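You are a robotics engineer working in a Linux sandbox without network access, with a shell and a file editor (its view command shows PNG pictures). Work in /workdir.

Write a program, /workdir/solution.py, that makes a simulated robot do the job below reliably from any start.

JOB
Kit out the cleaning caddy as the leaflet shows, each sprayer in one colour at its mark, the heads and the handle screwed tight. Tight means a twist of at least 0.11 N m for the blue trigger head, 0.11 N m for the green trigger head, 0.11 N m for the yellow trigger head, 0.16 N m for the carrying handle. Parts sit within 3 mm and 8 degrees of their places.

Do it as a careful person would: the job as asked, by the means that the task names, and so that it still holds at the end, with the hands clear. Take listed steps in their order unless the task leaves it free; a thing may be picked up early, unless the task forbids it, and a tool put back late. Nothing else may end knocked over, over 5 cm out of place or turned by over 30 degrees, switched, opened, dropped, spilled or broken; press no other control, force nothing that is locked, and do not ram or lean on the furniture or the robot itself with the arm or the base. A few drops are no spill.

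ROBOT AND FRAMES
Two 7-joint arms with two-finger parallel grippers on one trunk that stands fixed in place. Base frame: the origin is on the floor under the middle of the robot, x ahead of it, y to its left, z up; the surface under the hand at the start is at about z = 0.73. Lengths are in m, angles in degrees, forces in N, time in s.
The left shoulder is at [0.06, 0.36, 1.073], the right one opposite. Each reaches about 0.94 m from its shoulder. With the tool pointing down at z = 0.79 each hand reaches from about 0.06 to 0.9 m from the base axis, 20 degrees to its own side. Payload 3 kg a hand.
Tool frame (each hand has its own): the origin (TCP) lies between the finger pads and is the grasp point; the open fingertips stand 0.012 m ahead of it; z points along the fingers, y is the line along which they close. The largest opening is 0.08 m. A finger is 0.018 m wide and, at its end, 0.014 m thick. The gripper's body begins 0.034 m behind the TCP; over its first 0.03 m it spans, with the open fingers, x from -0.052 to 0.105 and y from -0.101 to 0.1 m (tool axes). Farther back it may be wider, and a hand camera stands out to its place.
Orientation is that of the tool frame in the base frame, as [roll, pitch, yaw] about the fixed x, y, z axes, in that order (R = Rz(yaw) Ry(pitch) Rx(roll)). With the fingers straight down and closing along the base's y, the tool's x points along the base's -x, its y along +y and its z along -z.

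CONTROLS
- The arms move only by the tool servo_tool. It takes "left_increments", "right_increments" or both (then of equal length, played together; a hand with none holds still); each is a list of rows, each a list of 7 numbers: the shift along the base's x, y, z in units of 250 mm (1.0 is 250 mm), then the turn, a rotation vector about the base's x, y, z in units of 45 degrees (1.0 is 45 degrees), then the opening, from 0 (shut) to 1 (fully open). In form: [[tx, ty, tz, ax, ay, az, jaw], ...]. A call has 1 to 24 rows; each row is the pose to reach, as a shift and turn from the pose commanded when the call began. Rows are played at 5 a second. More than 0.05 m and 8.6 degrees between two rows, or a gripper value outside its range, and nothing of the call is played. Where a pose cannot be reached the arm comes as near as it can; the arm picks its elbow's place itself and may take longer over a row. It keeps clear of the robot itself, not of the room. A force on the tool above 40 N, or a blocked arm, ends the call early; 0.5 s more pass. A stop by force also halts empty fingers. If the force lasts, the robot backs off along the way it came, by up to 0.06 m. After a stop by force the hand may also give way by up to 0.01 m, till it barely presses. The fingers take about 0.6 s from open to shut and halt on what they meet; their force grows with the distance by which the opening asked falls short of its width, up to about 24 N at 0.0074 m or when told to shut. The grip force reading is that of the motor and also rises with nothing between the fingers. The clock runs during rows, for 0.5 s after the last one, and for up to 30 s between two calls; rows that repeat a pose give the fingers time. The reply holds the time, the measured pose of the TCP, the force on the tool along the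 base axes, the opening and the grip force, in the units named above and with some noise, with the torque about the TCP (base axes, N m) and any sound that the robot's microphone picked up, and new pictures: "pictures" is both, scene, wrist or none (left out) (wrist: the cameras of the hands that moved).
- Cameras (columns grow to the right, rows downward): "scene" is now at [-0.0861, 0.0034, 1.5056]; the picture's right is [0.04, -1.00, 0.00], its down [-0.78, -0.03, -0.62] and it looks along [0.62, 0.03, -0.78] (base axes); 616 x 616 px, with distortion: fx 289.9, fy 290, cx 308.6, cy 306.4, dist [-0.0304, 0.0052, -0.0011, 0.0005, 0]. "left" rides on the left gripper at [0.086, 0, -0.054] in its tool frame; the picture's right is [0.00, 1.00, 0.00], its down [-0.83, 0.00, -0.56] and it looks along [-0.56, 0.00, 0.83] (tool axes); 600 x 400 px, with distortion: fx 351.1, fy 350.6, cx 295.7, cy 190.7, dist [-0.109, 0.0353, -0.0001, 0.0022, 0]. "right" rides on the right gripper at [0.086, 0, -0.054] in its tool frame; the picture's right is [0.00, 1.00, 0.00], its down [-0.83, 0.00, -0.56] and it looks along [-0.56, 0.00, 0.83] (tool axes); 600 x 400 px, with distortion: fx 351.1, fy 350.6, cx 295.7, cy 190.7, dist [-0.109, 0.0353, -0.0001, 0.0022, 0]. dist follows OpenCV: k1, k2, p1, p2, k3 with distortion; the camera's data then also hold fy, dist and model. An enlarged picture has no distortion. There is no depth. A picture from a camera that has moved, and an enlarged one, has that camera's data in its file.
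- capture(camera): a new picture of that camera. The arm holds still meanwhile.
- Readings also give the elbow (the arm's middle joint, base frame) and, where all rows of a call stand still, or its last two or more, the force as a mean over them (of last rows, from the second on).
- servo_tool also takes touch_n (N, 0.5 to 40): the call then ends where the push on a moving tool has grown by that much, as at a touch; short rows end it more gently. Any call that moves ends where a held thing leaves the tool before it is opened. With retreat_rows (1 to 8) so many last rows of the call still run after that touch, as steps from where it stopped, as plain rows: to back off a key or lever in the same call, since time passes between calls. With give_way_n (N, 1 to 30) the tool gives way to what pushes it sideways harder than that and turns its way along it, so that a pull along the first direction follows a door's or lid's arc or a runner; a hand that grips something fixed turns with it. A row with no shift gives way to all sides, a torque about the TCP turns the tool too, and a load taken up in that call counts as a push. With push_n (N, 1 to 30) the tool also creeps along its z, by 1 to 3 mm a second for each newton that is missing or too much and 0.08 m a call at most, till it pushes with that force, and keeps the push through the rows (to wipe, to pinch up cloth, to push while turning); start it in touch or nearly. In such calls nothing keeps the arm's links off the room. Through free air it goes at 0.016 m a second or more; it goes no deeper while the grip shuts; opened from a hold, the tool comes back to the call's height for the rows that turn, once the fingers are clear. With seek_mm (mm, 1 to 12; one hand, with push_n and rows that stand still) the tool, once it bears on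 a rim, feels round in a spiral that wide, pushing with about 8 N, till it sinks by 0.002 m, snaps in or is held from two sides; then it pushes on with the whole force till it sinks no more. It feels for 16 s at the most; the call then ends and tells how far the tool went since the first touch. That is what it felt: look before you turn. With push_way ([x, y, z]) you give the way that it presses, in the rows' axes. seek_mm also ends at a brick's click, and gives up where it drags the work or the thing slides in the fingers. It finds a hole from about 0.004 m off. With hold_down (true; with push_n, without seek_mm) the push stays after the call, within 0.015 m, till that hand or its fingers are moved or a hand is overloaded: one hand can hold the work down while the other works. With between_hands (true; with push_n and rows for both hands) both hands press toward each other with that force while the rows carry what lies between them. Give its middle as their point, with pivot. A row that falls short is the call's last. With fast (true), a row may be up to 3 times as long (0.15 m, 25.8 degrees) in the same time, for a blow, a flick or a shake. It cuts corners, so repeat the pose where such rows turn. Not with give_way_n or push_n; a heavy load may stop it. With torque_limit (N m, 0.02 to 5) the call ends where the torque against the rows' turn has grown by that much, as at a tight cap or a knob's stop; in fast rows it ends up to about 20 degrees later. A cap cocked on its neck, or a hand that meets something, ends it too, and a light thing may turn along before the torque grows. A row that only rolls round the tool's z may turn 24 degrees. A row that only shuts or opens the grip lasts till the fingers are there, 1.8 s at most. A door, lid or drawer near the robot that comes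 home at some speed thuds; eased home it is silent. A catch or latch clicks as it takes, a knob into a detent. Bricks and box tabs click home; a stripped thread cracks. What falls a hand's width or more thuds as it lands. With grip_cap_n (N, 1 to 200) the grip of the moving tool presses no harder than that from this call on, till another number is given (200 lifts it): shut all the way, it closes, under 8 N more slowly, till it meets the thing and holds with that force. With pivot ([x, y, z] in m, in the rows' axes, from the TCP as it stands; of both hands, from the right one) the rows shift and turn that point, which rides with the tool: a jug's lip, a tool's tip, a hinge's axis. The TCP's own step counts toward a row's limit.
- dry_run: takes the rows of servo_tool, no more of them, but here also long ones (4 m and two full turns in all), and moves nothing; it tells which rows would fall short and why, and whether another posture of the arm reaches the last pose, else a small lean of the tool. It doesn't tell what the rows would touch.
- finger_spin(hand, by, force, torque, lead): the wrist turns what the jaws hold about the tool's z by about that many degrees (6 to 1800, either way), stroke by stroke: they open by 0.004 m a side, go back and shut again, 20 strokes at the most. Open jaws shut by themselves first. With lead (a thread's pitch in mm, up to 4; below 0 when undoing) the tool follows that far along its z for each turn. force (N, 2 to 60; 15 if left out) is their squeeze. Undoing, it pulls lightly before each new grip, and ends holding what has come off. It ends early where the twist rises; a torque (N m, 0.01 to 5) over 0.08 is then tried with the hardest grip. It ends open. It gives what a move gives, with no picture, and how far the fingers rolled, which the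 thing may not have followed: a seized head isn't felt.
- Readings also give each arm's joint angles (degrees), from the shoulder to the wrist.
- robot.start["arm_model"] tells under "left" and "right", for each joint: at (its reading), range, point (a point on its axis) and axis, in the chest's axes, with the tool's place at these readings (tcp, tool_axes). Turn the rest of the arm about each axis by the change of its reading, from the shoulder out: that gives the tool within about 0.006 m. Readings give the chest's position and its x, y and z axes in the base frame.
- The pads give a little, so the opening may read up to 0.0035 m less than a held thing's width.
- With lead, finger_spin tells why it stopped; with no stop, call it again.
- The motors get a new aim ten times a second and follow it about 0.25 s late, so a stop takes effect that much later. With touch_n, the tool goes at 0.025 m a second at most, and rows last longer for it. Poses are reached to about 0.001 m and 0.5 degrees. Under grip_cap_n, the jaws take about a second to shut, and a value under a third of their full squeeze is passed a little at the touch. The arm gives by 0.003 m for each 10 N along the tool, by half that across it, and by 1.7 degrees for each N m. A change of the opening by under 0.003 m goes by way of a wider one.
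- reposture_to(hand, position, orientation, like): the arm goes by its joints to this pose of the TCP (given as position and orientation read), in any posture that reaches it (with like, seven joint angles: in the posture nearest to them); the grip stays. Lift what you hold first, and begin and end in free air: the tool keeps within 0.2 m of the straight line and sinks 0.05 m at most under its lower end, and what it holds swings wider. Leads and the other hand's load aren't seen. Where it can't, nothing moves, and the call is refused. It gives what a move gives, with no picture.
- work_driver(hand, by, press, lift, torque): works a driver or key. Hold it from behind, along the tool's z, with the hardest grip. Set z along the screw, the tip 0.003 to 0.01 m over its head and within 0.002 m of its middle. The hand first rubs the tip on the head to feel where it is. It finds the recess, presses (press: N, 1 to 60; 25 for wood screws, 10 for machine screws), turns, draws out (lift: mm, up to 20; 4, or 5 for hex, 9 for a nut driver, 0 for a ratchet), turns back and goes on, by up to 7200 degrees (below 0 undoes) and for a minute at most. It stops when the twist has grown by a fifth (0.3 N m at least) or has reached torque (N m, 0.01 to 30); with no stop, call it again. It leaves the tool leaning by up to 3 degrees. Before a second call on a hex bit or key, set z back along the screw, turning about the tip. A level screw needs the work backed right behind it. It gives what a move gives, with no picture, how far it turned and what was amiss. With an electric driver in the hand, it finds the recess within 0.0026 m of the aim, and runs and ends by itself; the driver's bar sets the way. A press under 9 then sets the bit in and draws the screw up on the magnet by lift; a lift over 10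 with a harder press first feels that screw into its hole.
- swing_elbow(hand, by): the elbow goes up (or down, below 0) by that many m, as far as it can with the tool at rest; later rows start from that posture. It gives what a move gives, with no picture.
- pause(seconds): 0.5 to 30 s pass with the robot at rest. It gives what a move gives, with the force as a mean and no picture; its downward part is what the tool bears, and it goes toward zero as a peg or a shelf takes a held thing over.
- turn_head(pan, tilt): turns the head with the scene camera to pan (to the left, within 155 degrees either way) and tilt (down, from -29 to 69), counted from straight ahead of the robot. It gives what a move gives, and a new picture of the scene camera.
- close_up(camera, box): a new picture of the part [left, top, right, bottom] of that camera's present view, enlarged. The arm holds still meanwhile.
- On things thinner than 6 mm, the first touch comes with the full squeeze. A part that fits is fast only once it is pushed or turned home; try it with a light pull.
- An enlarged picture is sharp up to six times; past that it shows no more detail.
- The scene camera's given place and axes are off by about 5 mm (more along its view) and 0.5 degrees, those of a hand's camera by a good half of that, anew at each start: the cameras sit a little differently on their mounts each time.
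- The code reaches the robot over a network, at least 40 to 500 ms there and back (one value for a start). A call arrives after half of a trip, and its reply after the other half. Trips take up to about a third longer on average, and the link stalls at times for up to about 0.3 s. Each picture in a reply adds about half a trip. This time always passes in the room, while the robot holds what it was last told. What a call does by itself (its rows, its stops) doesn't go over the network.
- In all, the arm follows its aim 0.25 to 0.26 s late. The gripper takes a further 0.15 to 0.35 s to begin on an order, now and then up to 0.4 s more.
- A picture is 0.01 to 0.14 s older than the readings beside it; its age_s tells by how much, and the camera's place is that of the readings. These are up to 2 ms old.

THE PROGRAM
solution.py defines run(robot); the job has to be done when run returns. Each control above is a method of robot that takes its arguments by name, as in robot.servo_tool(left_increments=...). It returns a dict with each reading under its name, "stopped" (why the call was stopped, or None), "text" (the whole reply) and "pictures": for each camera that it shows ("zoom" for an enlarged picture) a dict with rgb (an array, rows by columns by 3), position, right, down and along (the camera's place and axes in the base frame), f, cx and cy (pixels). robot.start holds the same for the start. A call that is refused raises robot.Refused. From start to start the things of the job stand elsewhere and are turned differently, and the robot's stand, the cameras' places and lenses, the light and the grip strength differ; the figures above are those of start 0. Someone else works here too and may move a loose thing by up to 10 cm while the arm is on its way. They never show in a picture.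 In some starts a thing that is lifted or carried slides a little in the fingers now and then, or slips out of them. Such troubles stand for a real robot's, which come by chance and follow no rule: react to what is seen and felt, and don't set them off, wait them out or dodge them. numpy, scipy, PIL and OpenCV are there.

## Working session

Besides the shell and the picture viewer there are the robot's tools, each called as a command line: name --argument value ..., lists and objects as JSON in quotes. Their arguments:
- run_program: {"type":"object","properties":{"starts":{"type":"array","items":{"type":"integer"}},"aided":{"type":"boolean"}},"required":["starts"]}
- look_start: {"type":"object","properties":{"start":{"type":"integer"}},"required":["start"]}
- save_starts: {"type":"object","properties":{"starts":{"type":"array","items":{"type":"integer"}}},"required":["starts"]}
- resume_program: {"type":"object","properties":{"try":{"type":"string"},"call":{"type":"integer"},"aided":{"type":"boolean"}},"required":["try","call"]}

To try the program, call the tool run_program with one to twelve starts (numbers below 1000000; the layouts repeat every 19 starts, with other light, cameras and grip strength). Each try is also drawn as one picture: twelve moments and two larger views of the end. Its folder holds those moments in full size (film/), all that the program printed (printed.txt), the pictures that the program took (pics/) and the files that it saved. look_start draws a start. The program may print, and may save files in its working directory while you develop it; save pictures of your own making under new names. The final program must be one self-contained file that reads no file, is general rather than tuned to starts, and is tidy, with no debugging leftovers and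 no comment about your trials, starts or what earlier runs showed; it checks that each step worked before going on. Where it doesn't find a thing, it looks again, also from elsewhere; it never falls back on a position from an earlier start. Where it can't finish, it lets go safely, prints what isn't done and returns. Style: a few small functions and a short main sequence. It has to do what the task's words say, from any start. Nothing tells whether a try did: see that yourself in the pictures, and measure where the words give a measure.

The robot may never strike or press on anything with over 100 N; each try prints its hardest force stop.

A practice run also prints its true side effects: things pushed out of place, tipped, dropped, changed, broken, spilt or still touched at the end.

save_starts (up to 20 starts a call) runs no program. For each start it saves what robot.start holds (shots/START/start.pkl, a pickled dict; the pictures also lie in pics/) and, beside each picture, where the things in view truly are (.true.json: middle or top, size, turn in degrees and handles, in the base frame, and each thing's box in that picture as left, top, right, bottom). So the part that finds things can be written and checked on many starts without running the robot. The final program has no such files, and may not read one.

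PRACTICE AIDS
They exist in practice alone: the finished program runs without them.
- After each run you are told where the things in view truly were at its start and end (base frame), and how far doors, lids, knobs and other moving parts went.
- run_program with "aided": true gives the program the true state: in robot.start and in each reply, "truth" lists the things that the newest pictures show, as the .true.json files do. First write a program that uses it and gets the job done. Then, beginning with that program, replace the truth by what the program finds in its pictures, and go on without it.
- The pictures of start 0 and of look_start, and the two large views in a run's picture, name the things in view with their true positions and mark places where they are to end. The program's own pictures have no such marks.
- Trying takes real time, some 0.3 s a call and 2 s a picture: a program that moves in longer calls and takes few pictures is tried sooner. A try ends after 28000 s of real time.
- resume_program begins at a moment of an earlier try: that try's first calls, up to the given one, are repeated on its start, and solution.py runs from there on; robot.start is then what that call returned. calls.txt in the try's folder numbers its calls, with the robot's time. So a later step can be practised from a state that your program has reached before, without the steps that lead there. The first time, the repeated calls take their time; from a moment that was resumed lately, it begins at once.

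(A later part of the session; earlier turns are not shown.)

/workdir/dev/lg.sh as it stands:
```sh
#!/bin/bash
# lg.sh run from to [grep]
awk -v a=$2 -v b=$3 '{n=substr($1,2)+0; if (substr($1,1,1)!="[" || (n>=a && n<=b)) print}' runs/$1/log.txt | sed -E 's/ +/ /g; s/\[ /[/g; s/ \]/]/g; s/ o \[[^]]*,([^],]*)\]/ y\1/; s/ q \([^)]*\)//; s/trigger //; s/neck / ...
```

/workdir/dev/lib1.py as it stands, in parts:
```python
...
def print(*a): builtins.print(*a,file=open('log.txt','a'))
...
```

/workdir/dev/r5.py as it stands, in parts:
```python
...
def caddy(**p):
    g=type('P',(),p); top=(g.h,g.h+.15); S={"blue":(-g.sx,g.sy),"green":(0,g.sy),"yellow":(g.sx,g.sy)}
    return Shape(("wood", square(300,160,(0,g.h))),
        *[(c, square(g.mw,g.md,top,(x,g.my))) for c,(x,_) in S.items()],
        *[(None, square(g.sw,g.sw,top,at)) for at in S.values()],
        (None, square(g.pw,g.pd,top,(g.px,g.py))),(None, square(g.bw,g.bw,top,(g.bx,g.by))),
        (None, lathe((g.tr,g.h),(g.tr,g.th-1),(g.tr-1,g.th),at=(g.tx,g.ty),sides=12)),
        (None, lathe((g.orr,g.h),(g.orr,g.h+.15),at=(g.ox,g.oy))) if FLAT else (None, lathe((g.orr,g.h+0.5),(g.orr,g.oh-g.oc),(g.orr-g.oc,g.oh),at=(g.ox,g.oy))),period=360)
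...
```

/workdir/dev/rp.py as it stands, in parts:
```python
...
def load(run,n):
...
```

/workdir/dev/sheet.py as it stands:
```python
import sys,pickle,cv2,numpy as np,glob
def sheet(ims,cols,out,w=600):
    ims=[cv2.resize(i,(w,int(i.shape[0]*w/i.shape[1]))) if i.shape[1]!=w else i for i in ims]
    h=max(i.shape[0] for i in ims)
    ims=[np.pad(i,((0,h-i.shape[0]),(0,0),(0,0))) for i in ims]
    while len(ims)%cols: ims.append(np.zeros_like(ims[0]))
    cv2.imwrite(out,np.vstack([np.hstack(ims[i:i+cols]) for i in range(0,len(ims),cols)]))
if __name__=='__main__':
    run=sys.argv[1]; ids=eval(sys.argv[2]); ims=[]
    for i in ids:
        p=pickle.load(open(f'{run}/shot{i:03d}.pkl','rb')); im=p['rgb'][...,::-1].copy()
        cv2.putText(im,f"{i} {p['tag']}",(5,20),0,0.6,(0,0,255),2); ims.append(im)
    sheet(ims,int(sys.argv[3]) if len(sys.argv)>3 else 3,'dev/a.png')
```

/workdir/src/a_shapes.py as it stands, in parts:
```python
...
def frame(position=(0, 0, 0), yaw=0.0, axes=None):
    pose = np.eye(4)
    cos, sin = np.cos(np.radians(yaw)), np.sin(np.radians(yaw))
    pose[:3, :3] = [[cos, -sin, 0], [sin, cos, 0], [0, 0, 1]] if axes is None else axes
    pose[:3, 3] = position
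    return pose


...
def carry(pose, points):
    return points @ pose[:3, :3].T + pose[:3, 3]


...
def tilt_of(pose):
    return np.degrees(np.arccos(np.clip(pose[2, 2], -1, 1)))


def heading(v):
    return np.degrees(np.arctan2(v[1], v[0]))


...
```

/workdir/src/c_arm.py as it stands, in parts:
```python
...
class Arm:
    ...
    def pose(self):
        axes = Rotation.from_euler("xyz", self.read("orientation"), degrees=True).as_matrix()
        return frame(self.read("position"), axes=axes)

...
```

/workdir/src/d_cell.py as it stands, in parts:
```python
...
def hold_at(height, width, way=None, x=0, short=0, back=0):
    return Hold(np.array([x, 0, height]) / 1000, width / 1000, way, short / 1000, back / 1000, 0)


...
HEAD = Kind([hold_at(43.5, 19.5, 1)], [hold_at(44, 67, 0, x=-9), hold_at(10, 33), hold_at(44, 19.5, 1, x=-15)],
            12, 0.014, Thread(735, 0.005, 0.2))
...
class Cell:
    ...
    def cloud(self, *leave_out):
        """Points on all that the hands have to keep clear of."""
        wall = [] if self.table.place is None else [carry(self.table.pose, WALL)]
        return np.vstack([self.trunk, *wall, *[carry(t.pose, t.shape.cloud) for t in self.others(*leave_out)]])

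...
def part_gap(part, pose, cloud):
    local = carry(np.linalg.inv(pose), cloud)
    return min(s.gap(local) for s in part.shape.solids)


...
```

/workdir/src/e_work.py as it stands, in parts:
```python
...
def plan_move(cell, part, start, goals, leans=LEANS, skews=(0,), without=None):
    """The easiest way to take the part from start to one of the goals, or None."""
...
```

```bash
cd /workdir && W=190 bash dev/lg.sh 035_start512 0 9999 "SETBACK|plan|identified|tightened" | sed -n 8,30p; W=200 bash dev/lg.sh 035_start512 242 254; ls runs/035_start512 runs/035_start512/pics | head -30
```

```text
[75 232] identified yellow ring 0.82 [296.57 45.75 730.] 0.00 None
[75 232] plan yellow ring left 1.14 0.04 [0.3 0.05 0.74 3.03 0.] [0.49 -0.18 0.83 3.97 0.] 0.00 0.00 yellow bottle
[85 279] plan blue tube left 0.23 0.01 [0.52 0.19 0.85 -29.27 0.] [0.47 0.02 0.86 -25.51 0.] 0.00 0.00 blue bottle
[93 302] plan green tube left 0.09 0.01 [0.51 0.24 0.85 -29.28 0.] [0.48 -0.08 0.86 -25.46 0.] 0.00 0.00 green bottle
[101 325] plan yellow tube left 0.12 0.01 [0.5 0.29 0.85 -29.35 0.] [0.49 -0.18 0.86 -25.38 0.] 0.00 0.00 yellow bottle
[109 350] plan blue head left 3.16 0.02 [0.28 -0.3 0.78 10.33 12.] [0.47 0.02 0.88 -69.89 12.] 0.00 0.00 blue bottle
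[113 362] SETBACK stopped in row 17 (left hand): the held thing left the tool; the commanded pose is now the measured one
[121 385] identified blue head 0.75 [429.21 20.92 780.38] 101.06 None
[121 385] plan blue head left 0.00 None [0.43 0.05 0.8 -180. 0.] [0.43 0.01 0.8 -180. 0.] 101.06 101.06 None
[132 450] identified blue head 0.71 [427.9 -5.29 780.54] 100.85 None
[132 450] plan blue head left 0.00 None [0.37 -0.07 0.78 -160. 0.] [0.39 -0.06 0.78 -160. 0.] 100.85 100.85 None
[143 515] identified blue head 0.72 [430.87 4.2 780.78] 101.53 None
[143 515] plan blue head left 0.00 None [0.38 -0.07 0.78 -160. 0.] [0.4 -0.06 0.78 -160. 0.] 101.53 101.53 None
[154 582] identified blue head 0.75 [425.17 11.07 780.3] 101.25 None
[154 582] plan blue head left 0.00 None [0.42 0.03 0.8 -180. 0.] [0.43 -0. 0.8 -180. 0.] 101.25 101.25 None
[165 649] identified blue head 0.75 [436.07 -14.72 780.48] 100.86 None
[165 649] plan blue head left 0.00 None [0.39 -0.08 0.79 -160. 0.] [0.41 -0.07 0.79 -160. 0.] 100.86 100.86 None
[176 714] identified blue head 0.73 [449.41 -10.31 780.09] 100.18 None
[176 714] plan blue head left 0.00 None [0.39 -0.01 0.8 -180. 0.] [0.42 -0.01 0.8 -180. 0.] 100.18 100.18 None
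[187 780] identified blue head 0.75 [449.3 -10.29 780.33] 100.12 None
[187 780] plan blue head left 0.00 None [0.39 -0.01 0.8 -180. 0.] [0.42 -0.01 0.8 -180. 0.] 100.12 100.12 None
[198 845] identified blue head 0.71 [449.2 -10.27 780.4] 100.49 None
[198 845] plan blue head left 0.00 None [0.39 -0.01 0.8 -180. 0.] [0.42 -0.01 0.8 -180. 0.] 100.49 100.49 None
[242 1106] R 10 p [0.4372,-0.0037,0.9334] y137.5 F [0.1,0.3,-0.1] w 79.8 
[242 1106] fit blue head 4 q 0.23 d [-0.5 1.1 -1.2] 
[242 1106] fit blue head 4 q 0.24 d [0.9 -0.3 -1.7] 
[242 1106] fit blue head 4 q 0.26 d [0.1 -2.7 0.7] 
[242 1106] fit blue head 4 q 0.30 d [-0.1 -0.2 1.3] 
[242 1106] fit blue head 4 q 0.75 d [0.1 -0.3 -0.3] 
[242 1106] fit blue head 4 q 0.28 d [-0.1 0.4 0.2] 
[242 1106] fit blue head 4 q 0.45 d [-0.2 -0.4 3.8] 
[242 1106] fit blue head 4 q 0.41 d [-1.9 6.5 -1.6] 
[242 1106] fit blue head 4 q 0.31 d [-0.2 0.4 -0.4] 
[242 1106] fit blue head 4 q 0.34 d [-1.3 0.1 -0.4] 
[242 1106] fit blue head 4 q 0.30 d [1.1 0.8 1.1] 
[242 1106] fit blue head 4 q 0.34 d [-1.4 -0.3 1.9] 
[242 1106] fit blue head 4 q 0.30 d [1.2 0.1 0.9] 
[242 1106] fit blue head 4 q 0.35 d [-2. 0.5 -0.4] 
[242 1106] fit blue head 4 q 0.29 d [-0.6 -1.5 1.5] 
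[242 1106] fit blue head 4 q 0.37 d [-0.2 0.4 -1.9] 
[242 1106] fit blue head 4 q 0.24 d [0.1 0. 1.1] 
[242 1106] fit blue head 4 q 0.54 d [0.5 -0.1 -0.2] 
[242 1106] fit blue head 4 q 0.31 d [-2. 0.3 0.7] 
[242 1106] fit blue head 4 q 0.45 d [-0.7 1.2 3.8] 
[242 1106] fit blue head 4 q 0.24 d [-0.1 0.5 -1.3] 
[242 1106] fit blue head 4 q 0.74 d [1.2 -0.1 0.7] 
[242 1106] fit blue head 4 q 0.29 d [-0.7 0.1 1.4] 
[242 1106] fit blue head 4 q 0.75 d [0.4 0.5 -5.1] 
[242 1106] fit blue head 4 q 0.74 d [2.6 -0.5 -0.] 
[242 1106] fit blue head 4 q 0.75 d [0.8 -0.2 -0.] 
[242 1106] fit blue head 4 q 0.23 d [-1. 1.1 0.5] 
[242 1106] fit blue head 4 q 0.75 d [0. 0.4 4.8] 
[242 1106] fit blue head 4 q 0.75 d [-1.1 -0.7 -1.2] 
[242 1106] fit blue head 4 q 0.74 d [0.2 -0.4 2.2] 
[242 1106] identified blue head 0.75 [449.31 -10.35 780.49] 100.38 None
[242 1106] shows caddy 0.32
[242 1106] shows handle 0.32
[242 1106] shows caddy 0.36
[242 1106] shows handle 0.38
[242 1106] shows caddy 0.62
[242 1106] shows handle 0.28
[242 1106] shows caddy 0.48
[242 1106] shows handle 0.31
[242 1106] plan blue head left 0.00 None [0.39 -0.01 0.8 -180. 0.] [0.42 -0.01 0.8 -180. 0.] 100.38 100.38 None
[243 1140] R 14 p [0.4786,-0.5171,1.0997] y-120.0 F [0.0,0.6,-0.5] w 79.8 
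[244 1145] L 18 p [0.394,-0.0107,0.8404] y-0.2 F [-0.8,0.1,-1.1] w 0.2 
[245 1147] L 9 t4 p [0.3938,-0.0118,0.7981] y-0.1 F [0.3,0.5,0.4] w 0.2 
[246 1149] L 5 t4 p [0.4195,-0.0142,0.7975] y-0.1 F [0.6,0.6,0.1] w 0.2 
[247 1150] L 5 p [0.4148,-0.0141,0.8422] y-0.1 F [0.5,0.2,-0.1] Tz -0.05 w 0.2 
[247 1150] ADVANCE
[248 1152] elbow right [1.4 -20. -20.2 134.3 -7.5 64.7 -74.5] ([-0. 0. -0.] [-0.04 -0.06 0.])
[249 1157] L 18 p [0.4796,0.5199,1.1031] y120.1 F [0.7,0.8,1.0] w 0.2 
[250 1162] R 20 p [0.5273,-0.0242,0.934] y17.8 F [-0.1,0.1,0.4] w 79.8 
[251 1167] R 17 p [0.4651,-0.093,0.9331] y-102.5 F [-0.2,0.1,-0.6] w 79.8 
[252 1169] R 10 p [0.4994,-0.033,0.9403] y-162.3 F [-0.5,0.8,0.1] w 79.8 
[253 1172] R 10 p [0.437,-0.0039,0.9327] y137.3 F [-0.2,-0.2,-0.8] w 79.8 
[253 1172] fit blue head 4 q 0.23 d [-0.4 1. -1.1] 
[253 1172] fit blue head 4 q 0.22 d [0.6 0.6 -1.6] 
[253 1172] fit blue head 4 q 0.28 d [-0.3 -2.9 3.6] 
[253 1172] fit blue head 4 q 0.31 d [-0.1 -0. -0.4] 
[253 1172] fit blue head 4 q 0.73 d [-0.6 0.2 6.6] 
[253 1172] fit blue head 4 q 0.38 d [0.1 2.4 0.3] 
[253 1172] fit blue head 4 q 0.25 d [-0.3 -0.6 -0.5] 
[253 1172] fit blue head 4 q 0.29 d [1.6 0.4 0.] 
[253 1172] fit blue head 4 q 0.61 d [-2.6 3.1 -1.3] 
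[253 1172] fit blue head 4 q 0.34 d [-0.9 -0.3 -0.2] 
[253 1172] fit blue head 4 q 0.33 d [1.2 0.1 -0.2] 
[253 1172] fit blue head 4 q 0.31 d [0.5 0.5 -0.6] 
[253 1172] fit blue head 4 q 0.28 d [0.7 0.2 -0.5] 
[253 1172] fit blue head 4 q 0.30 d [-0.8 0.2 -2.7] 
[253 1172] fit blue head 4 q 0.28 d [-0.9 -1.7 0.9] 
[253 1172] fit blue head 4 q 0.39 d [-0.8 1.1 -0.7] 
[253 1172] fit blue head 4 q 0.26 d [-0.3 -0.3 0.7] 
[253 1172] fit blue head 4 q 0.54 d [0.3 0.1 0.7] 
[253 1172] fit blue head 4 q 0.26 d [-1.8 0.3 2.2] 
[253 1172] fit blue head 4 q 0.45 d [0.7 0.2 3.2] 
[253 1172] fit blue head 4 q 0.25 d [-0.1 0.2 2.7] 
[253 1172] fit blue head 4 q 0.74 d [1.2 -0.1 0.7] 
[253 1172] fit blue head 4 q 0.31 d [0.1 0.9 3.6] 
[253 1172] fit blue head 4 q 0.73 d [0.5 0.5 -5.1] 
[253 1172] fit blue head 4 q 0.73 d [2.2 -0.6 0.5] 
[253 1172] fit blue head 4 q 0.74 d [0.3 0. -1.] 
[253 1172] fit blue head 4 q 0.25 d [-1.3 1.2 -0.9] 
[253 1172] fit blue head 4 q 0.73 d [0.1 0.4 4.7] 
[253 1172] fit blue head 4 q 0.74 d [-2.3 -0.1 1.5] 
[253 1172] fit blue head 4 q 0.73 d [0.2 -0.4 2.2] 
[253 1172] identified blue head 0.74 [449.2 -10.3 780.42] 100.43 None
[253 1172] shows caddy 0.32
[253 1172] shows handle 0.35
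[253 1172] shows caddy 0.40
[253 1172] shows handle 0.38
[253 1172] shows caddy 0.65
[253 1172] shows handle 0.29
[253 1172] shows caddy 0.46
[253 1172] shows handle 0.31
[253 1172] plan blue head left 0.00 None [0.39 -0.01 0.8 -180. 0.] [0.42 -0.01 0.8 -180. 0.] 100.43 100.43 None
[254 1206] R 14 p [0.481,-0.5203,1.0989] y-119.9 F [0.0,0.7,0.1] w 79.8 
runs/035_start512:
call0000.pkl
call0001.pkl
call0002.pkl
call0003.pkl
call0004.pkl
call0005.pkl
call0006.pkl
call0007.pkl
call0008.pkl
call0009.pkl
call0010.pkl
call0011.pkl
call0012.pkl
call0013.pkl
call0014.pkl
call0015.pkl
call0016.pkl
call0017.pkl
call0018.pkl
call0019.pkl
call0020.pkl
call0021.pkl
call0022.pkl
call0023.pkl
call0024.pkl
call0025.pkl
call0026.pkl
call0027.pkl
call0028.pkl
```

```bash
cd /workdir && cat src/d_cell.py; cat dev/tv2.py
```

```text
# ---------------------------------------------------------------- the work place

class Hold(namedtuple("Hold", "point width way short back skew")):
    """Grasp point and width (m), the part's axis along which the fingers close (None: across a round piece),
    how far (m) short of its seat they have to let the part go, how far (m) they stay back from the point,
    and how far (degrees) the part has to swing round as they close."""

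    @property
    def opening(self):
        skew = np.radians(abs(self.skew))
        return min((self.width + 0.018 * np.sin(skew)) / np.cos(skew) + 0.016, 0.08)


# Degrees and m until it is tight, and the twist (N m) to apply.
Thread = namedtuple("Thread", "turn travel twist")
# The holds to mount it with, further ones for a fallen part, the tilt from which it rights itself
# (None: it cannot stand), how far (m) it slides in or on, and its thread.
Kind = namedtuple("Kind", "holds more_holds steady depth thread", defaults=[None])


def hold_at(height, width, way=None, x=0, short=0, back=0):
    return Hold(np.array([x, 0, height]) / 1000, width / 1000, way, short / 1000, back / 1000, 0)


BOTTLE = Kind([hold_at(93, 26.5)], [hold_at(55, 44, 0), hold_at(55, 44, 1)], 14, 0.022)
RING = Kind([hold_at(14.5, 36)], [], 30, 0.026)
TUBE = Kind([hold_at(105.5, 11), hold_at(91, 24.5, short=18)],
            [*[hold_at(z, 6) for z in (70, 45, 20)], hold_at(94, 1, 2, back=19.5)], None, 0.09)
HEAD = Kind([hold_at(43.5, 19.5, 1)], [hold_at(44, 67, 0, x=-9), hold_at(10, 33), hold_at(44, 19.5, 1, x=-15)],
            12, 0.014, Thread(735, 0.005, 0.2))
HANDLE = Kind([hold_at(145, 17, 1)], [hold_at(112, 13), hold_at(70, 13)], 0, 0.012, Thread(1438, 0.005, 0.225))
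BRUSH = Kind([hold_at(51, 30)], [hold_at(26, 45)], 20, 0.022)
PUMICE = Kind([hold_at(35.5, 34, 1), hold_at(35.5, 59, 0)], [hold_at(22, 34, 1, x) for x in (-18, 0, 18)], 14, 0.022)
FUNNEL = Kind([hold_at(51, 11)], [hold_at(8, 49)], 24, 0.008)
RACK = Kind([hold_at(103, 43, 1)], [], 0, 0)


class Part(Thing):
    """A thing to be mounted on base, with its foot at seat (mm, in the base's frame)."""

    def __init__(self, name, shape, kind, base=None, seat=(0, 0, 0)):
        super().__init__(name, shape)
        self.kind, self.thread = kind, kind.thread
        self.seat = self.entry = self.at(frame(np.array(seat) / 1000), base)
        if self.thread:
            self.entry = self.at(self.seat.place @ frame(self.thread.travel * UP, self.thread.turn), base)
        self.spares, self.turned, self.hold = [], 0, None

    def alike(self, site):
        """The site, and the same after each turn that makes no difference."""
        return [self.at(site.place @ frame(yaw=yaw), site.carrier) for yaw in range(0, 360, self.shape.period or 15)]

    def squared(self, pose, hold, closing):
        """The pose that fingers closing along this line bring the part to."""
        way = across(closing, pose[:3, 2]) if hold.way is None else pose[:3, hold.way]
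        return swung(pose, carry(pose, hold.point), way * np.sign(way @ closing), closing)

    def wind(self, turn):
        """Note that the part has gone this far down its thread."""
        self.turned += turn
        left = self.thread.travel * max(1 - self.turned / self.thread.turn, 0)
        self.place = self.seat.place @ frame(left * UP, yaw_of(self.place) - turn)

    def lift(self, site):
        """How far the part has to rise straight up from a site to come free."""
        return 0.024 if site.carrier is None else self.kind.depth + 0.006


WHOLE_TABLE = ((0.16, 1.1), (-0.75, 0.75))
Guess = namedtuple("Guess", "merit quality thing")
VARIATIONS = np.vstack([way * np.diag([0, 0, size, *[1.3 * size] * 3])[2:] for size in (24, 12) for way in (1, -1)])
WALL = box([0.37], np.arange(-0.7, 0.7, 0.025), np.arange(0, 0.6, 0.025))  # behind the table, from its middle


class Cell:
    """The two arms and what is known of the things on the table."""

    def __init__(self, robot):
        self.robot, self.arms = robot, [Arm(robot, "left"), Arm(robot, "right")]
        self.leaflet, self.rack = Thing("leaflet", leaflet_shape()), Part("rack", rack_shape(), RACK)
        self.caddy = caddy = Thing("caddy", caddy_shape())
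        self.marks = Thing("marks", Shape(*MARKS), frame(), caddy)
        bottles = [Part(f"{c} bottle", bottle_shape(c), BOTTLE, caddy, (*SOCKETS[c], 8)) for c in COLOURS]
        pairs = list(zip(COLOURS, bottles))
        rings = [Part(f"{c} neck ring", ring_shape(c), RING, b, (0, 0, 78)) for c, b in pairs]
        self.tubes = [Part(f"dip tube of the {c} bottle", tube_shape(), TUBE, b, (0, 0, 14)) for c, b in pairs]
        heads = [Part(f"{c} trigger head", head_shape(c), HEAD, b, (0, 0, 90)) for c, b in pairs]
        handle = Part("handle", handle_shape(), HANDLE, caddy, (*STUD, 30))
        brush = Part("brush", brush_shape(), BRUSH, caddy, (*BRUSH_POCKET, 8))
        pumice = Part("pumice", pumice_shape(), PUMICE, caddy, (*PUMICE_POCKET, 8))
        funnel = Part("funnel", funnel_shape(), FUNNEL, caddy, (*BOSS, 30))
        self.steps = [bottles, rings, list(self.tubes), heads, [handle], [brush, pumice, funnel]]
        self.step_of = {part: step for step in self.steps for part in step}
        self.loose = [self.leaflet, caddy, self.rack, handle, *heads, *bottles, funnel, brush, *rings, pumice]
        for tube in self.tubes:
            tube.spares = [tube.at(frame((x, 0, 0.016)), self.rack) for x in (-0.05, 0, 0.05)]
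        self.missing = []
        self.table = Thing("table", table_shape())
        self.trunk = np.vstack([lathe(*[(0.11, z) for z in np.arange(0.74, 1.2, 0.02)], at=arm.shoulder)
                                for arm in self.arms])

    def others(self, *leave_out):
        return [t for t in self.loose + self.tubes if t.place is not None and t not in leave_out]

    def cloud(self, *leave_out):
        """Points on all that the hands have to keep clear of."""
        wall = [] if self.table.place is None else [carry(self.table.pose, WALL)]
        return np.vstack([self.trunk, *wall, *[carry(t.pose, t.shape.cloud) for t in self.others(*leave_out)]])

    def inland(self, points):
        """How far these points lie within the table's edges."""
        return (self.table.shape.corners.max(0) - abs(carry(np.linalg.inv(self.table.pose), points)))[..., :2].min(-1)

    def overlap(self, part, pose):
        """How far the part at a pose would reach into other things."""
        points = carry(pose, part.shape.cloud)
        return max(0, *[-part_gap(other, other.pose, points) for other in self.others(part)])

    def floor(self, point):
        """The height of what lies under a point: the table, or the caddy's top."""
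        x, y, _ = abs(carry(np.linalg.inv(self.caddy.pose), point))
        return TABLE + (0.03 if x < 0.15 and y < 0.08 else 0)

    # ------------------------------------------------------------ getting about

    def headroom(self, start, goal):
        """How high above the table a way leads over the loose things, also over one that has been moved meanwhile."""
        line, tops = np.linspace(start[:2], goal[:2], 20), [0.03]
        for thing in self.others(self.caddy, self.leaflet):
            if not thing.carrier:
                distance = np.linalg.norm(line - thing.middle[:2], axis=1).min() - thing.shape.radius
                tops.append(np.interp(distance, (0.15, 0.25), (min(thing.shape.top, 0.105), 0)))
        return max(tops) + 0.02

    def route(self, arm, goal):
        """Waypoints to the goal: up and away, across at a clear height, and down again."""
        cloud, held = self.cloud(arm.held), arm.held
        hang = np.linalg.norm(carry(held.place, held.shape.corners), axis=1).max() if held else 0.015

        def room(aims):
            for start, end in zip(aims, aims[1:]):
                count = np.ceil(max(np.linalg.norm((end - start)[:3]) / 0.025, abs(end - start)[3:].max() / 12))
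                for aim in np.linspace(start, end, int(count) + 1)[1:]:
                    yield arm.gaps(aim, arm.read("opening") if held else arm.opening, cloud).min()
                    yield part_gap(held, tool_frame(aim) @ held.place, cloud) - 0.01 if held else 1

        def best_back(aim):
            return max((0, 0.05, 0.1, 0.15) if abs(aim[4]) > 3 else [0],
                       key=lambda back: min([0.02, *room(way_up(aim, back, TABLE + 0.2 + hang)[:3])]) - back / 100)

        def way(first, last):
            return way_up(arm.aim, backs[0], first) + way_up(goal, backs[1], last)[::-1]

        def clear(first, last):
            return all(gap > 0.02 for gap in room(way(first, last)[2:6]))

        backs = best_back(arm.aim), best_back(goal)
        heights = np.arange(TABLE + hang + (self.headroom(arm.aim, goal) if held else 0.125), 1.2, 0.015)
        high = next((height for height in heights if clear(height, height)), None)
        high = high or max(heights, key=lambda height: min(room(way(height, height)[2:6])) - height / 50)
        return way(next((height for height in heights if height < high and clear(height, high)), high), high)

    def travel(self, arm, goal, *first, look=False):
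        """Take the arm to the goal by way of first, with the other arm out of the way."""
        for other in self.arms:
            if other is not arm:
                self.park(other)
        here = arm.aim
        arm.aim = first[-1] if first else here
        waypoints, arm.aim = self.route(arm, goal), here
        if stopped := arm.move(*first, *waypoints, look=look):
            if arm.grips() or not arm.held:
                arm.barred.append(goal)
            raise Trouble(stopped)

    def park(self, arm):
        """Put the arm out to its side, clear of the other one and of the scene camera's view."""
        aim = np.array([0.48, 0.52 * arm.outwards, 1.1, -60 * arm.outwards, 0])
        if np.linalg.norm((arm.aim - aim)[:3]) > 0.02:
            arm.move(*self.route(arm, aim))

    def glance(self, arm, aim):
        arm.opening = arm.opening if arm.held else 0.08
        self.travel(arm, aim, look=True)
        return arm.view()

    def vantage(self, arm, spot, distance, turn, lean):
        """The nearest aim, in reach and clear of all things, from which the camera looks at the spot: none or one."""
        cloud, yaw = self.cloud(arm.held), arm.bearing(spot) - turn * arm.outwards
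        aims = [sighting(spot, distance + further, yaw, lean) for further in np.arange(0, 0.2, 0.02)]
        return [aim for aim in aims if arm.posture(aim)[1] < np.inf and not arm.reluctance(aim)
                and arm.gaps(aim, 0.08, cloud).min() > 0.03][:1]

    def surround(self, spot):
        """Close views of a spot from four sides, as far as an arm reaches them."""
        ways = (-80, 0), (-20, 28), (40, 0), (160, 0), (-130, 10), (100, 10), (-45, -15), (0, -15), (30, 45)
        options = [[(arm, aim) for way in ways for aim in self.vantage(arm, spot, 0.25, *way)][:4]
                   for arm in sorted(self.arms, key=lambda arm: (bool(arm.held), -spot[1] * arm.outwards))]
        chosen = max(options, key=lambda option: min(len(option), 3))
        return [self.glance(*option) for option in sorted(chosen, key=lambda option: option[1][3] * option[0].outwards)]

    # ------------------------------------------------------------ the first look

    def calibrate(self, arm, views):
        """Find how the hand's camera sits on its mount, from pictures of the caddy taken all round it."""
        middle = carry(self.caddy.pose, 0.03 * UP)
        for way in ((0.31, 85, 0), (0.29, 0, 20), (0.31, -85, 0)):
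            views += [self.glance(arm, aim) for aim in self.vantage(arm, middle, *way)]
        others, slack, trials = self.others(self.caddy), (10, 10, 0, 0, 0, 2, 3, 3, 3, 0.4, 0.4, 0.4, 0.3), []
        for shift in box((0, -5, 5), (0, -5, 5), [0]):
            seen = self.caddy.at(self.caddy.pose)
            for view in views:
                view.mount = np.r_[shift, np.zeros(4)]
            snap(seen, views[-3:], others, (20, 20, 0, 0, 0, 3))
            quality = fit(seen, views, others, slack, reach=(8, 6, 4, 3, 2, 1.5, 1, 1))
            trials.append((quality - np.linalg.norm(shift) / 500, seen.pose, views[0].mount))
        quality, pose, mount = max(trials, key=lambda trial: trial[0])
        if quality < 0.65:
            raise Trouble("the caddy is not seen clearly")
        self.caddy.pose = pose
        for camera in [arm, *views]:
            camera.mount = mount

    def overview(self):
        """Two enlarged pictures of the table from the scene camera."""
        whole, views = View(self.robot.start["pictures"]["scene"]), []
        for arm in self.arms:
            self.park(arm)
        hands = [finger for arm in self.arms for finger in arm.fingers()]
        for y in ((-0.12, 0.62), (-0.62, 0.12)):
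            pixels = whole.pixels(np.vstack([box([0.22], y, [TABLE]), box([1.05], y, [TABLE + 0.28])]))
            limits = np.clip([pixels.min(0), pixels.max(0)], 0, whole.size - 1).astype(int)
            reply = self.robot.close_up(camera="scene", box=limits.ravel().tolist())
            views.append(View(reply["pictures"]["zoom"], fingers=hands))
        return views

    def align(self, scene):
        """Find how the scene camera sits on its mount, from where it shows the caddy."""
        seen = self.caddy.at(self.caddy.pose)
        snap(seen, scene, [], (30, 30, 0, 0, 0, 2))
        shift = 1000 * (self.caddy.pose - seen.pose)[:3, 3] @ scene[0].given[:3, :3]
        for view in scene:
            view.mount = view.mount + np.r_[shift / 2, np.degrees([-shift[1], shift[0]]) / 2000, 0, 0]
        fit(self.caddy, scene, [], (0, 0, 0, 0, 0, 0, 4, 4, 6, 0.4, 0.4, 0.5, 0), reach=(10, 8, 6, 4, 3))

    def survey(self):
        """Look over the table with all three cameras, calibrate them, and find every thing."""
        seen = {arm: [self.glance(arm, aim) for aim in lookouts(arm)[:3]] for arm in self.arms}
        scene = self.overview()
        views = scene + [view for arm in self.arms for view in seen[arm]]
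        if not self.recognise(self.caddy, views, reach=(10, 7, 5)):
            self.find(self.caddy)
        self.align(scene)
        if not self.recognise(self.leaflet, scene, reach=(10, 7, 5)):
            self.find(self.leaflet)
        self.table.place = frame((*self.leaflet.pose[:2, 3] - (0.18, 0), TABLE))
        snap(self.table, scene, self.others(), (110, 120, 0, 0, 0, 3))
        if fit(self.table, views, self.others(), reach=(20, 12, 8)) < 0.4:
            raise Trouble("the table's edges are not seen clearly")
        for arm in self.arms[::-1]:
            self.calibrate(arm, seen[arm])
            views += seen[arm][3:]
        self.align(scene)
        fit(self.leaflet, views, [self.caddy], reach=(8, 6, 4, 3))
        self.missing = [thing for thing in self.loose[2:] if not self.recognise(thing, views)]
        if self.rack in self.missing:
            self.find(self.rack)
        for tube, hole in zip(self.tubes, self.tubes[0].spares):
            tube.carrier, tube.place = self.rack, hole.place

    # ------------------------------------------------------------ finding things

    def recognise(self, thing, views, area=WHOLE_TABLE, reach=(6, 5, 3, 2), others=None):
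        """Seek a thing standing on the table in these views; where it isn't seen, nothing changes."""
        others = others or self.others(thing)
        found, best = search(thing, views, others, area), 0.3
        for score, pose in found:
            if score > max(0.3, 0.6 * found[0][0]) and best < 0.75:
                guess = thing.at(pose)
                wide = min(max(8, 300 * thing.shape.radius), 35)
                snap(guess, views, others, (wide, wide, 0, 0, 0, thing.shape.leeway))
                quality = fit(guess, views, others, reach=reach)
                if quality > best:
                    thing.carrier, thing.place, best = None, guess.pose, quality + 0.03
        return best > 0.3

    def backdrop(self, part):
        """The things against which a part's colours cannot be told."""
        return [self.marks, *self.others(part, self.caddy, self.rack)]

    def homes(self, part):
        """The vacant sites that are made for the part."""
        sites = [site for site in (part.entry, part.seat, *part.spares) if site.ground.place is not None]
        twins = [other for other in self.others(part) if other in self.tubes and part in self.tubes]
        return [site for site in sites if not any(twin.sits(site) for twin in twins)]

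    def credible(self, part, guess, views):
        """Whether two views at least show the part at a guess, in its colours and in front of what is behind it."""
        others, least = self.others(part), -0.2 if any(guess.sits(site) for site in self.homes(part)) else 0.08
        views = [view for view in views if showing(guess, [view], others) > 15]
        if len(views) < 2:
            return False
        maps = (evidence(view, guess, self.backdrop(part)) for view in views)
        colour = np.mean([likeness(guess, *seen, guess.pose[None], halo=False) for seen in zip(views, maps)])
        return colour > least and belied(guess, views, others) < 0.6 + max(colour, 0)

    def judge(self, part, views, pose):
        """The part fitted to the views from this pose on, with how well and how much of it they bear out."""
        guess, others = part.at(part.shape.most_upright(pose)), self.others(part)
        snap(guess, views, others, (4, 4, 4, 6, 6, 6), frame(guess.middle))
        quality = fit(guess, views, others, TUMBLED, frame(guess.middle))
        return Guess(quality * showing(guess, views, others) ** 0.3, quality, guess)

    def identify(self, part, views, spot):
        """Seek a part near a spot, however it lies, in close views; where it isn't seen, nothing changes."""
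        homes, middle = self.homes(part), frame(part.shape.middle)
        poses = [site.pose for site in homes if np.linalg.norm((site.middle - spot)[:2]) < 0.15]
        poses += search_tumbled(part, views, self.backdrop(part), spot)
        guesses = [self.judge(part, views, pose) for pose in poses]
        for change in VARIATIONS if guesses else ():
            best = max(guesses, key=lambda guess: guess.merit).thing
            guesses.append(self.judge(part, views, best.pose @ middle @ nudge(change) @ np.linalg.inv(middle)))
        found = next((guess for guess in sorted(guesses, key=lambda guess: -guess.merit)
                      if guess.quality > 0.5 and self.credible(part, guess.thing, views)), None)
        if found is None:
            return False
        part.carrier, part.place = None, found.thing.pose
        if tilt_of(part.pose) < 20 and abs(part.pose[2, 3] - TABLE) < 0.006:
            upright = part.at(frame((*part.pose[:2, 3], TABLE), yaw_of(part.pose)))
            if fit(upright, views, self.others(part)) > found.quality - 0.15 or part.standing:
                part.place = upright.pose
        part.rest_on(next((site.carrier for site in homes if part.sits(site)), None))
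        part.turned = part.turned if part.carrier else 0
        note("identified", part.name, max(g.quality for g in guesses), part.pose[:3, 3] * 1000, tilt_of(part.pose), part.carrier and part.carrier.name)
        return True

    def likeliest_spot(self, part, views, tried):
        """Where the part's colour stands out most in these views, away from the spots already tried."""
        spots = box(*[np.arange(*span, 0.008) for span in WHOLE_TABLE], TABLE + np.array([0.012, 0.04, 0.07]))
        spots = spots[self.inland(spots) > 0]
        on_wood = part.shape.colour != "beech" or len(views) > 14  # wood on wood is hard to tell, so that comes last
        maps = (evidence(view, part, self.backdrop(part) if on_wood else self.others(part)) for view in views)
        score = prominence(part, views, maps, spots[:, None])[:, 0]
        if tried:
            distance = cdist(spots[:, :2], np.array(tried)[:, :2])
            score *= (distance.min(1) > 0.04) / (1 + distance[:, 0] / 0.3)
        return spots[score.argmax()] if score.max() > 0.12 else None

    def find(self, thing):
        """Look for a thing from one place after another, beginning where it was last seen; return the views."""
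        posts, views, tried, spot = [(arm, aim) for arm in self.arms for aim in lookouts(arm)], [], [], None
        may_fall = thing not in (self.caddy, self.leaflet, self.rack)
        if thing.place is not None:
            last = thing.middle
            posts.sort(key=lambda post: np.linalg.norm(carry(tool_frame(post[1]), CAMERA + 0.48 * SIGHT) - last))
            if may_fall:
                spot = last if thing.carrier else np.r_[last[:2], self.floor(last) + 0.02]
        while posts:
            if spot is not None and len(tried) < 2 + len(views) // 6:
                close = self.surround(spot)
                views += close
                tried.append(spot)
                if self.identify(thing, close, spot):
                    break
            else:
                views.append(self.glance(*posts.pop(0)))
                if not may_fall and self.recognise(thing, views):
                    break
            spot = self.likeliest_spot(thing, views, tried) if may_fall and len(views) > 1 else None
        else:
            raise Impasse(f"the {thing.name} is nowhere to be seen")
        self.missing = [other for other in self.missing if other is not thing]
        for view in views:
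            self.look_around(view, thing.middle, thing)
        return views

    def spot(self, thing, view):
        """Measure a thing in a close view, and seek it anew where it is no longer in its place."""
        before, others = thing.place, self.others(thing)
        if thing.carrier:
            quality = measure(thing, view, others, (3, 3, 2, 2, 2, 5), (5, 5, 4, 0, 0, 10), doubt=0.4)
        elif thing.standing:
            quality = measure(thing, view, others, STANDING, (14, 14, 0, 0, 0, thing.shape.leeway))
        else:
            quality = measure(thing, view, others, STANDING, (8, 8, 0, 0, 0, 10), frame(thing.middle), doubt=0.5)
        if quality < 0.6 and self.shows(thing, view) < -0.1:
            quality = 0
        if quality < 0.6 and thing.standing:
            rival = thing.at(before)
            if self.recognise(rival, [view], before[:2, 3:] + [-0.15, 0.15], others=others):
                if (better := fit(rival, [view], others)) > max(quality + 0.07, 0.45):
                    thing.place, quality = rival.place, better
        thing.place = thing.shape.spun_like(thing.place, before) if quality >= 0.35 else before
        return quality >= 0.35

    def confirm(self, thing, view, within):
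        """Measure a thing, if it is in view, that has to be within this distance of where it was believed to be."""
        before = thing.pose
        if showing(thing, [view], self.others(thing)) < 20:
            return
        if not self.spot(thing, view):
            self.missing.append(thing)
            raise Trouble(f"the {thing.name} is gone from its place")
        if thing.shape.apart(thing.pose, before) > within:
            raise Trouble(f"the {thing.name} has moved")

    def look_around(self, view, spot, *leave_out):
        """Make sure that the things near a spot are still where they were."""
        for thing in self.others(self.leaflet, *leave_out):
            near = np.linalg.norm((thing.middle - spot)[:2]) < 0.25
            if near and not thing.carrier and self.shows(thing, view) < -0.3:
                self.confirm(thing, view, 0.01)

    def shows(self, thing, view):
        """From -1 to 1: how well the colours in the view bear out that the thing is in its place."""
        maps = evidence(view, thing, [t for t in self.others(thing) if t is not thing.carrier])
        maps = {colour: image for colour, image in maps.items() if colour not in ("white", "pale")}
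        return likeness(thing, view, maps, thing.pose[None], halo=False)[0] if maps else 1


def lookouts(arm):
    """Aims from which the hand's camera sees a good part of the table."""
    spots = [(0.42, 0.26, 0, 24), (0.74, 0.26, 0, 6), (0.5, 0.33, -60, 0), (0.4, 0.05, -50, 10), (0.4, 0.42, 50, 10),
             (0.68, 0.1, -80, 10), (0.68, 0.4, 70, 10), (0.3, 0.2, 0, 40)]
    return [sighting(np.array([x, y * arm.outwards, TABLE]), 0.48, yaw * arm.outwards, lean)
            for x, y, yaw, lean in spots]


def part_gap(part, pose, cloud):
    local = carry(np.linalg.inv(pose), cloud)
    return min(s.gap(local) for s in part.shape.solids)


def nearby(cloud, point):
    """The part of the cloud that a hand at this point, or its forearm, may come near."""
    return cloud[np.linalg.norm((cloud - point)[:, :2], axis=1) < np.where(cloud[:, 2] > TABLE + 0.04, 0.5, 0.3)]
import sys; sys.path.insert(0,'/workdir/dev')
from tv import *
import sheet,os
def call(run,n):
    r=pickle.load(open(f'/workdir/runs/{run}/call{n:04d}.pkl','rb'))
    for p in r.get('pictures',{}).values():
        if p['rgb'].ndim<3: p['rgb']=cv2.imdecode(p['rgb'],1)
        p['call']=n
    return r
def calls(run): return sorted(int(f[-8:-4]) for f in glob.glob(f'/workdir/runs/{run}/call0*.pkl')+glob.glob(f'/workdir/runs/{run}/call1*.pkl'))
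def pics(run,ns=None):
    out=[]
    for n in (ns or calls(run)[1:]):
        r=call(run,n)
        for c,p in r['pictures'].items(): out.append((n,c,p,r))
    return out
if __name__=='__main__':
    P=pics(sys.argv[1],eval(sys.argv[2]) if len(sys.argv)>2 else None); ims=[]
    for n,c,p,r in P:
        im=p['rgb'][...,::-1].copy(); cv2.putText(im,f'{n} {c}',(5,25),0,0.8,(0,0,255),2); ims.append(im)
    sheet.sheet(ims,int(sys.argv[3]) if len(sys.argv)>3 else 4,'/workdir/dev/a.png',int(sys.argv[4]) if len(sys.argv)>4 else 400)
```

```bash
cd /workdir && python dev/tv2.py 035_start512 "[250,251,252,253]" 2 600
```

```text
(no output)
```

View /workdir/dev/a.png

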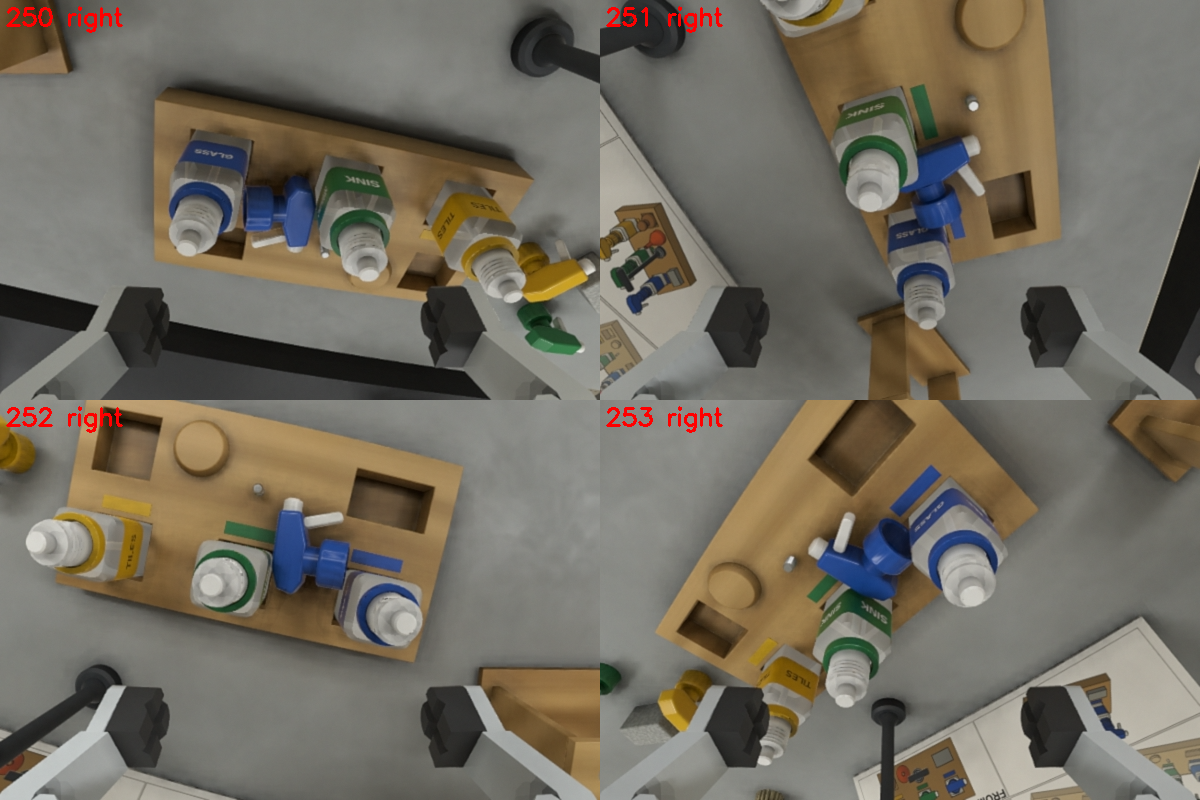

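```bash
cd /workdir && grep -n -A22 "^def head_shape" src/a_shapes.py; grep -n -A14 "^def bottle_shape" src/a_shapes.py; grep -n "SOCKETS\|POCKET\|^BOSS\|^STUD" src/a_shapes.py | head; ls dev; cat dev/rp.py | head -60
```

```text
260:def head_shape(colour):
261-    side = np.array([(-32.8, 52.4), (8.3, 52.6), (22.7, 46.9), (25.1, 35.3), (12.4, 29.2), (-10, 29.3), (-32.8, 37.8)])
262-    middle = side.mean(0)
263-    body = [[x, y, z] for y, size in ((8.4, 1), (9.3, 0.93), (-8.4, 1), (-9.3, 0.93))
264-            for x, z in middle + (side - middle) * [0.5 + size / 2, size]]
265-    return Shape(
266-        (colour, body),
267-        (colour, lathe((17, 0), (17, 17.5), (15.5, 19))),
268-        (colour, lathe((10.6, 19), (10.6, 29.3))),
269-        ("white", level(lathe((7.2, -32.8), (7.2, -40.9), (5.2, -42.9), sides=16), 45.5)),
270-        (None, [[x, y, z] for x, z in ((-29.3, 37), (-22.6, 35), (-37.3, 10.5), (-31.2, 8.5)) for y in (-4.9, 4.9)]),
271-        period=360)
272-
273-
274-def handle_shape():
275-    return Shape(("black", level(lathe((6.7, -40), (8.7, -38), (8.7, 38), (6.7, 40), sides=24), 146.5)),
276-                 ("black", lathe((6.6, 12), (6.6, 140), sides=24)),
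277-                 ("black", lathe((20, 0), (20, 10), (12, 12))),
278-                 period=180)
279-
280-
281-def funnel_shape():
282-    return Shape(("orange", lathe((25, 0), (25.2, 11.3), (6.3, 36.4))),
240:def bottle_shape(colour):
241-    return Shape(
242-        (colour, square(44.7, 44.7, (33.2, 63), radius=8.6)),
243-        (None, np.vstack([square(44, 44, (0, 73.8), radius=8), square(37, 37, (78,), radius=5)])),
244-        ("white", lathe((13.7, 78), (13.7, 104))),
245-        (None, lathe((10.6, 104), (10.6, 104.15))),
246-        period=90)
247-
248-
249-def ring_shape(colour):
250-    return Shape((colour, lathe((19.1, 0), (19.1, 6.6), (18.7, 7))),
251-                 (None, lathe((14.1, 7), (14.1, 7.15))), flips=2)
252-
253-
254-def tube_shape():
200:SOCKETS = {"blue": (-100, 40), "green": (0, 40), "yellow": (100, 40)}
201:STUD, BOSS, BRUSH_POCKET, PUMICE_POCKET = (0, -25), (50, -47), (110, -40), (-100, -40)
202:MARKS = [(colour, square(40, 10, (29.8, 29.95), (x, 7))) for colour, (x, _) in SOCKETS.items()]
214:        *[(None, square(46, 46, top, at)) for at in SOCKETS.values()],
215:        (None, square(62, 37, top, PUMICE_POCKET)),
216:        (None, square(49, 49, top, BRUSH_POCKET)),
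a.png
a1.png
a2.png
a3.png
a4.png
b.png
ba.py
both.sh
calL0.npy
case_021_start104_81.pkl
case_021_start105_72.pkl
case_021_start108_101.pkl
case_021_start108_39.pkl
case_021_start111_31.pkl
cls.py
e1.py
e2.py
e3.py
e4.py
e5.py
e6.py
e7.py
ed.py
extra.pkl
extra1.pkl
extra2.pkl
fk.py
id.sh
lg.sh
lib0.py
lib1.py
lint.py
m0.png
m1.png
m1.py
m2.png
m2.py
mode_collect.py
mode_orbit.py
mont.py
mv.py
o1.txt
o2.txt
o3.txt
orb.py
plan.sh
r1.py
r2.py
r3.py
r4.py
r5.py
refine.py
replay.py
rp.py
sf.py
sheet.py
t1.py
t_530.py
t_537.py
t_br.py
t_br2.py
t_cal.py
t_case.py
t_drift.py
t_false.py
t_find.py
t_fore.py
t_fp.py
t_gauge.py
t_id.py
t_inhand.py
t_lag.py
t_npts.py
t_npts2.py
t_p2.py
t_plan.py
t_pum.py
t_q1.py
t_rest.py
t_s.py
t_search.py
t_survey.py
t_tab.py
t_tab2.py
t_v.py
t_wr.py
t_wr2.py
top.py
tr.py
tv.py
tv2.py
vis0.py
x.py
import sys,time; sys.path.insert(0,'/workdir/dev')
from tv2 import *
exec(src('a_shapes','b_vision','c_arm','d_cell','e_work')); g=globals()
np.set_printoptions(precision=2,suppress=True,linewidth=200)
def note(*a): pass
class Fake:
    def __init__(s,st): s.start=st
def load(run,n):
    cell=Cell(Fake(pickle.load(open(f'/workdir/runs/{run}/call0000.pkl','rb'))))
    f=[f for f in sorted(glob.glob(f'/workdir/runs/{run}/state*.pkl')) if int(f[-8:-4])<=n][-1]
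    st=pickle.load(open(f,'rb')); by={t.name:t for t in cell.loose+cell.tubes}; by[None]=None
    for a in cell.arms: vars(a).update(st['arms'][a.side]); by[a.side]=a; a.reply=call(run,int(f[-8:-4]))
    for name,d in st['things'].items(): vars(by[name]).update({**d,'carrier':by[d['carrier']]})
    for t in cell.loose+cell.tubes:
        if t.carrier in cell.arms: t.rest_on(None)
    for s in cell.steps: s[:]=[p for p in s if p.name in st['todo']]
    cell.table.place=st.get('table',frame((*cell.leaflet.pose[:2,3]-(0.195,0),TABLE)))
    cell.by=by; return cell
def views(cell,run,ns):
    out=[]
    for n in ns:
        r=call(run,n)
        for a in cell.arms:
            if a.side in r['pictures']:
                a.reply=r; v=View(r['pictures'][a.side],a.mount,a.fingers()); v.n=n; v.pic=r['pictures'][a.side]; out.append(v)
    return out
def crop(v,ts,others,w,pad=25):
    px=v.pixels(carry(ts[0].pose,ts[0].shape.corners)); lo=px.min(0)-pad; hi=px.max(0)+pad; c=(lo+hi)/2; h=max((hi-lo).max(),20); s=w/h; o=c-h/2
    im=cv2.warpAffine(v.pic['rgb'][...,::-1],np.array([[s,0,-o[0]*s],[0,s,-o[1]*s]]),(w,w),flags=cv2.INTER_CUBIC)
    for t in ts:
        pts,_=outline(v,t,others)
        for u in v.pixels(pts): cv2.circle(im,tuple(((u-o)*s).round().astype(int)),1,(255,0,255),-1)
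    return im
def show(ims,cols,w): sheet.sheet(ims,cols,'/workdir/dev/a.png',w)
```

```bash
cd /workdir/dev && cat > t_deck.py <<'EOF'
from rp import *
from multiprocessing import Pool
cell=load('035_start512',253); part=cell.by['blue trigger head']
base=np.linalg.inv(cell.caddy.pose)@part.pose
print(base, tilt_of(part.pose))
new=[hold_at(30.5,44,2,x=-33),hold_at(26.3,52.6,2,x=-11)]
def ok(pose,extra):
    part.kind=HEAD._replace(more_holds=HEAD.more_holds+extra)
    part.place=pose
    p=plan_move(cell,part,part,[part])
    return p and p.hold.width
print(ok(part.pose,[]),ok(part.pose,new))
rng=np.random.default_rng(0); poses=[]
mid=carry(base,part.shape.middle)
while len(poses)<60:
    x,y=rng.uniform(-0.13,0.13),rng.uniform(-0.06,0.07)
    P=cell.caddy.pose@frame((x,y,0),rng.uniform(0,360))@frame((-mid[0],-mid[1],0))@base
    if part_gap(part,P,cell.cloud(part,cell.caddy))>0.0: poses.append(P)
def f(P): return [ok(P,e) or 0 for e in ([],new[:1],new)]
with Pool(8) as p: R=np.array(p.map(f,poses))
print((R>0).mean(0)); 
for P,r in zip(poses,R):
    if not r[2]: Q=np.linalg.inv(cell.caddy.pose)@P; print(carry(Q,part.shape.middle)*1000, heading(Q[:,2]))
EOF
nproc; time python t_deck.py
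```

```text
2
[[-0.06  0.18  0.98 -0.07]
 [ 1.    0.    0.06  0.04]
 [ 0.01  0.98 -0.18  0.05]
 [ 0.    0.    0.    1.  ]] 100.37880976700222
None None
[0.25 0.42 0.48]
[ 92.93 -55.63  45.5 ] -93.83290614587081
[ 30.   -10.12  45.5 ] 2.48671002346526
[49.   -9.44 45.5 ] 52.12587494741736
[101.47 -30.47  45.5 ] -132.1614947736754
[-42.61 -40.46  45.5 ] 165.61330513309264
[ 77.04 -30.02  45.5 ] 22.21880152253678
[-24.82 -34.19  45.5 ] 36.16222956223319
[ 20.89 -21.17  45.5 ] -114.59071079636131
[112.34 -45.06  45.5 ] -94.06342471317932
[-40.48  -4.06  45.5 ] -8.726517778385423
[ 39.68 -24.4   45.5 ] -103.55412142312764
[ 18.56 -59.17  45.5 ] -78.3551544195108
[ 58.73 -48.59  45.5 ] 145.72414814821767
[ 45.17 -18.66  45.5 ] -100.59211608491053
[-35.8   -5.73  45.5 ] -161.60127275379145
[ 18.38 -47.8   45.5 ] 144.38808660902845
[-38.86 -37.77  45.5 ] 144.49406094275434
[ 51.   -17.36  45.5 ] 66.6386431339785
[ 45.45 -12.83  45.5 ] 122.25363283716622
[ 20.79 -35.16  45.5 ] -5.316994626995333
[ 58.7  -49.23  45.5 ] 130.47876279005516
[ 64.54 -48.73  45.5 ] 156.7993796451971
[56.29 67.47 45.5 ] -149.6684731885964
[  7.35 -30.55  45.5 ] -76.59298226323678
[ -6.25 -26.42  45.5 ] 59.69990643999856
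[ 27.74 -35.09  45.5 ] 45.842100233741
[-26.43 -21.77  45.5 ] 103.25465333665412
[15.15 -9.65 45.5 ] -131.90386536256236
[ 23.89 -15.76  45.5 ] 112.64349769847762
[ 39.61 -27.69  45.5 ] -20.165893087820315
[  3.16 -34.7   45.5 ] -75.72874930476132
real	1m11.386s
user	2m18.163s
sys	0m0.151s
```

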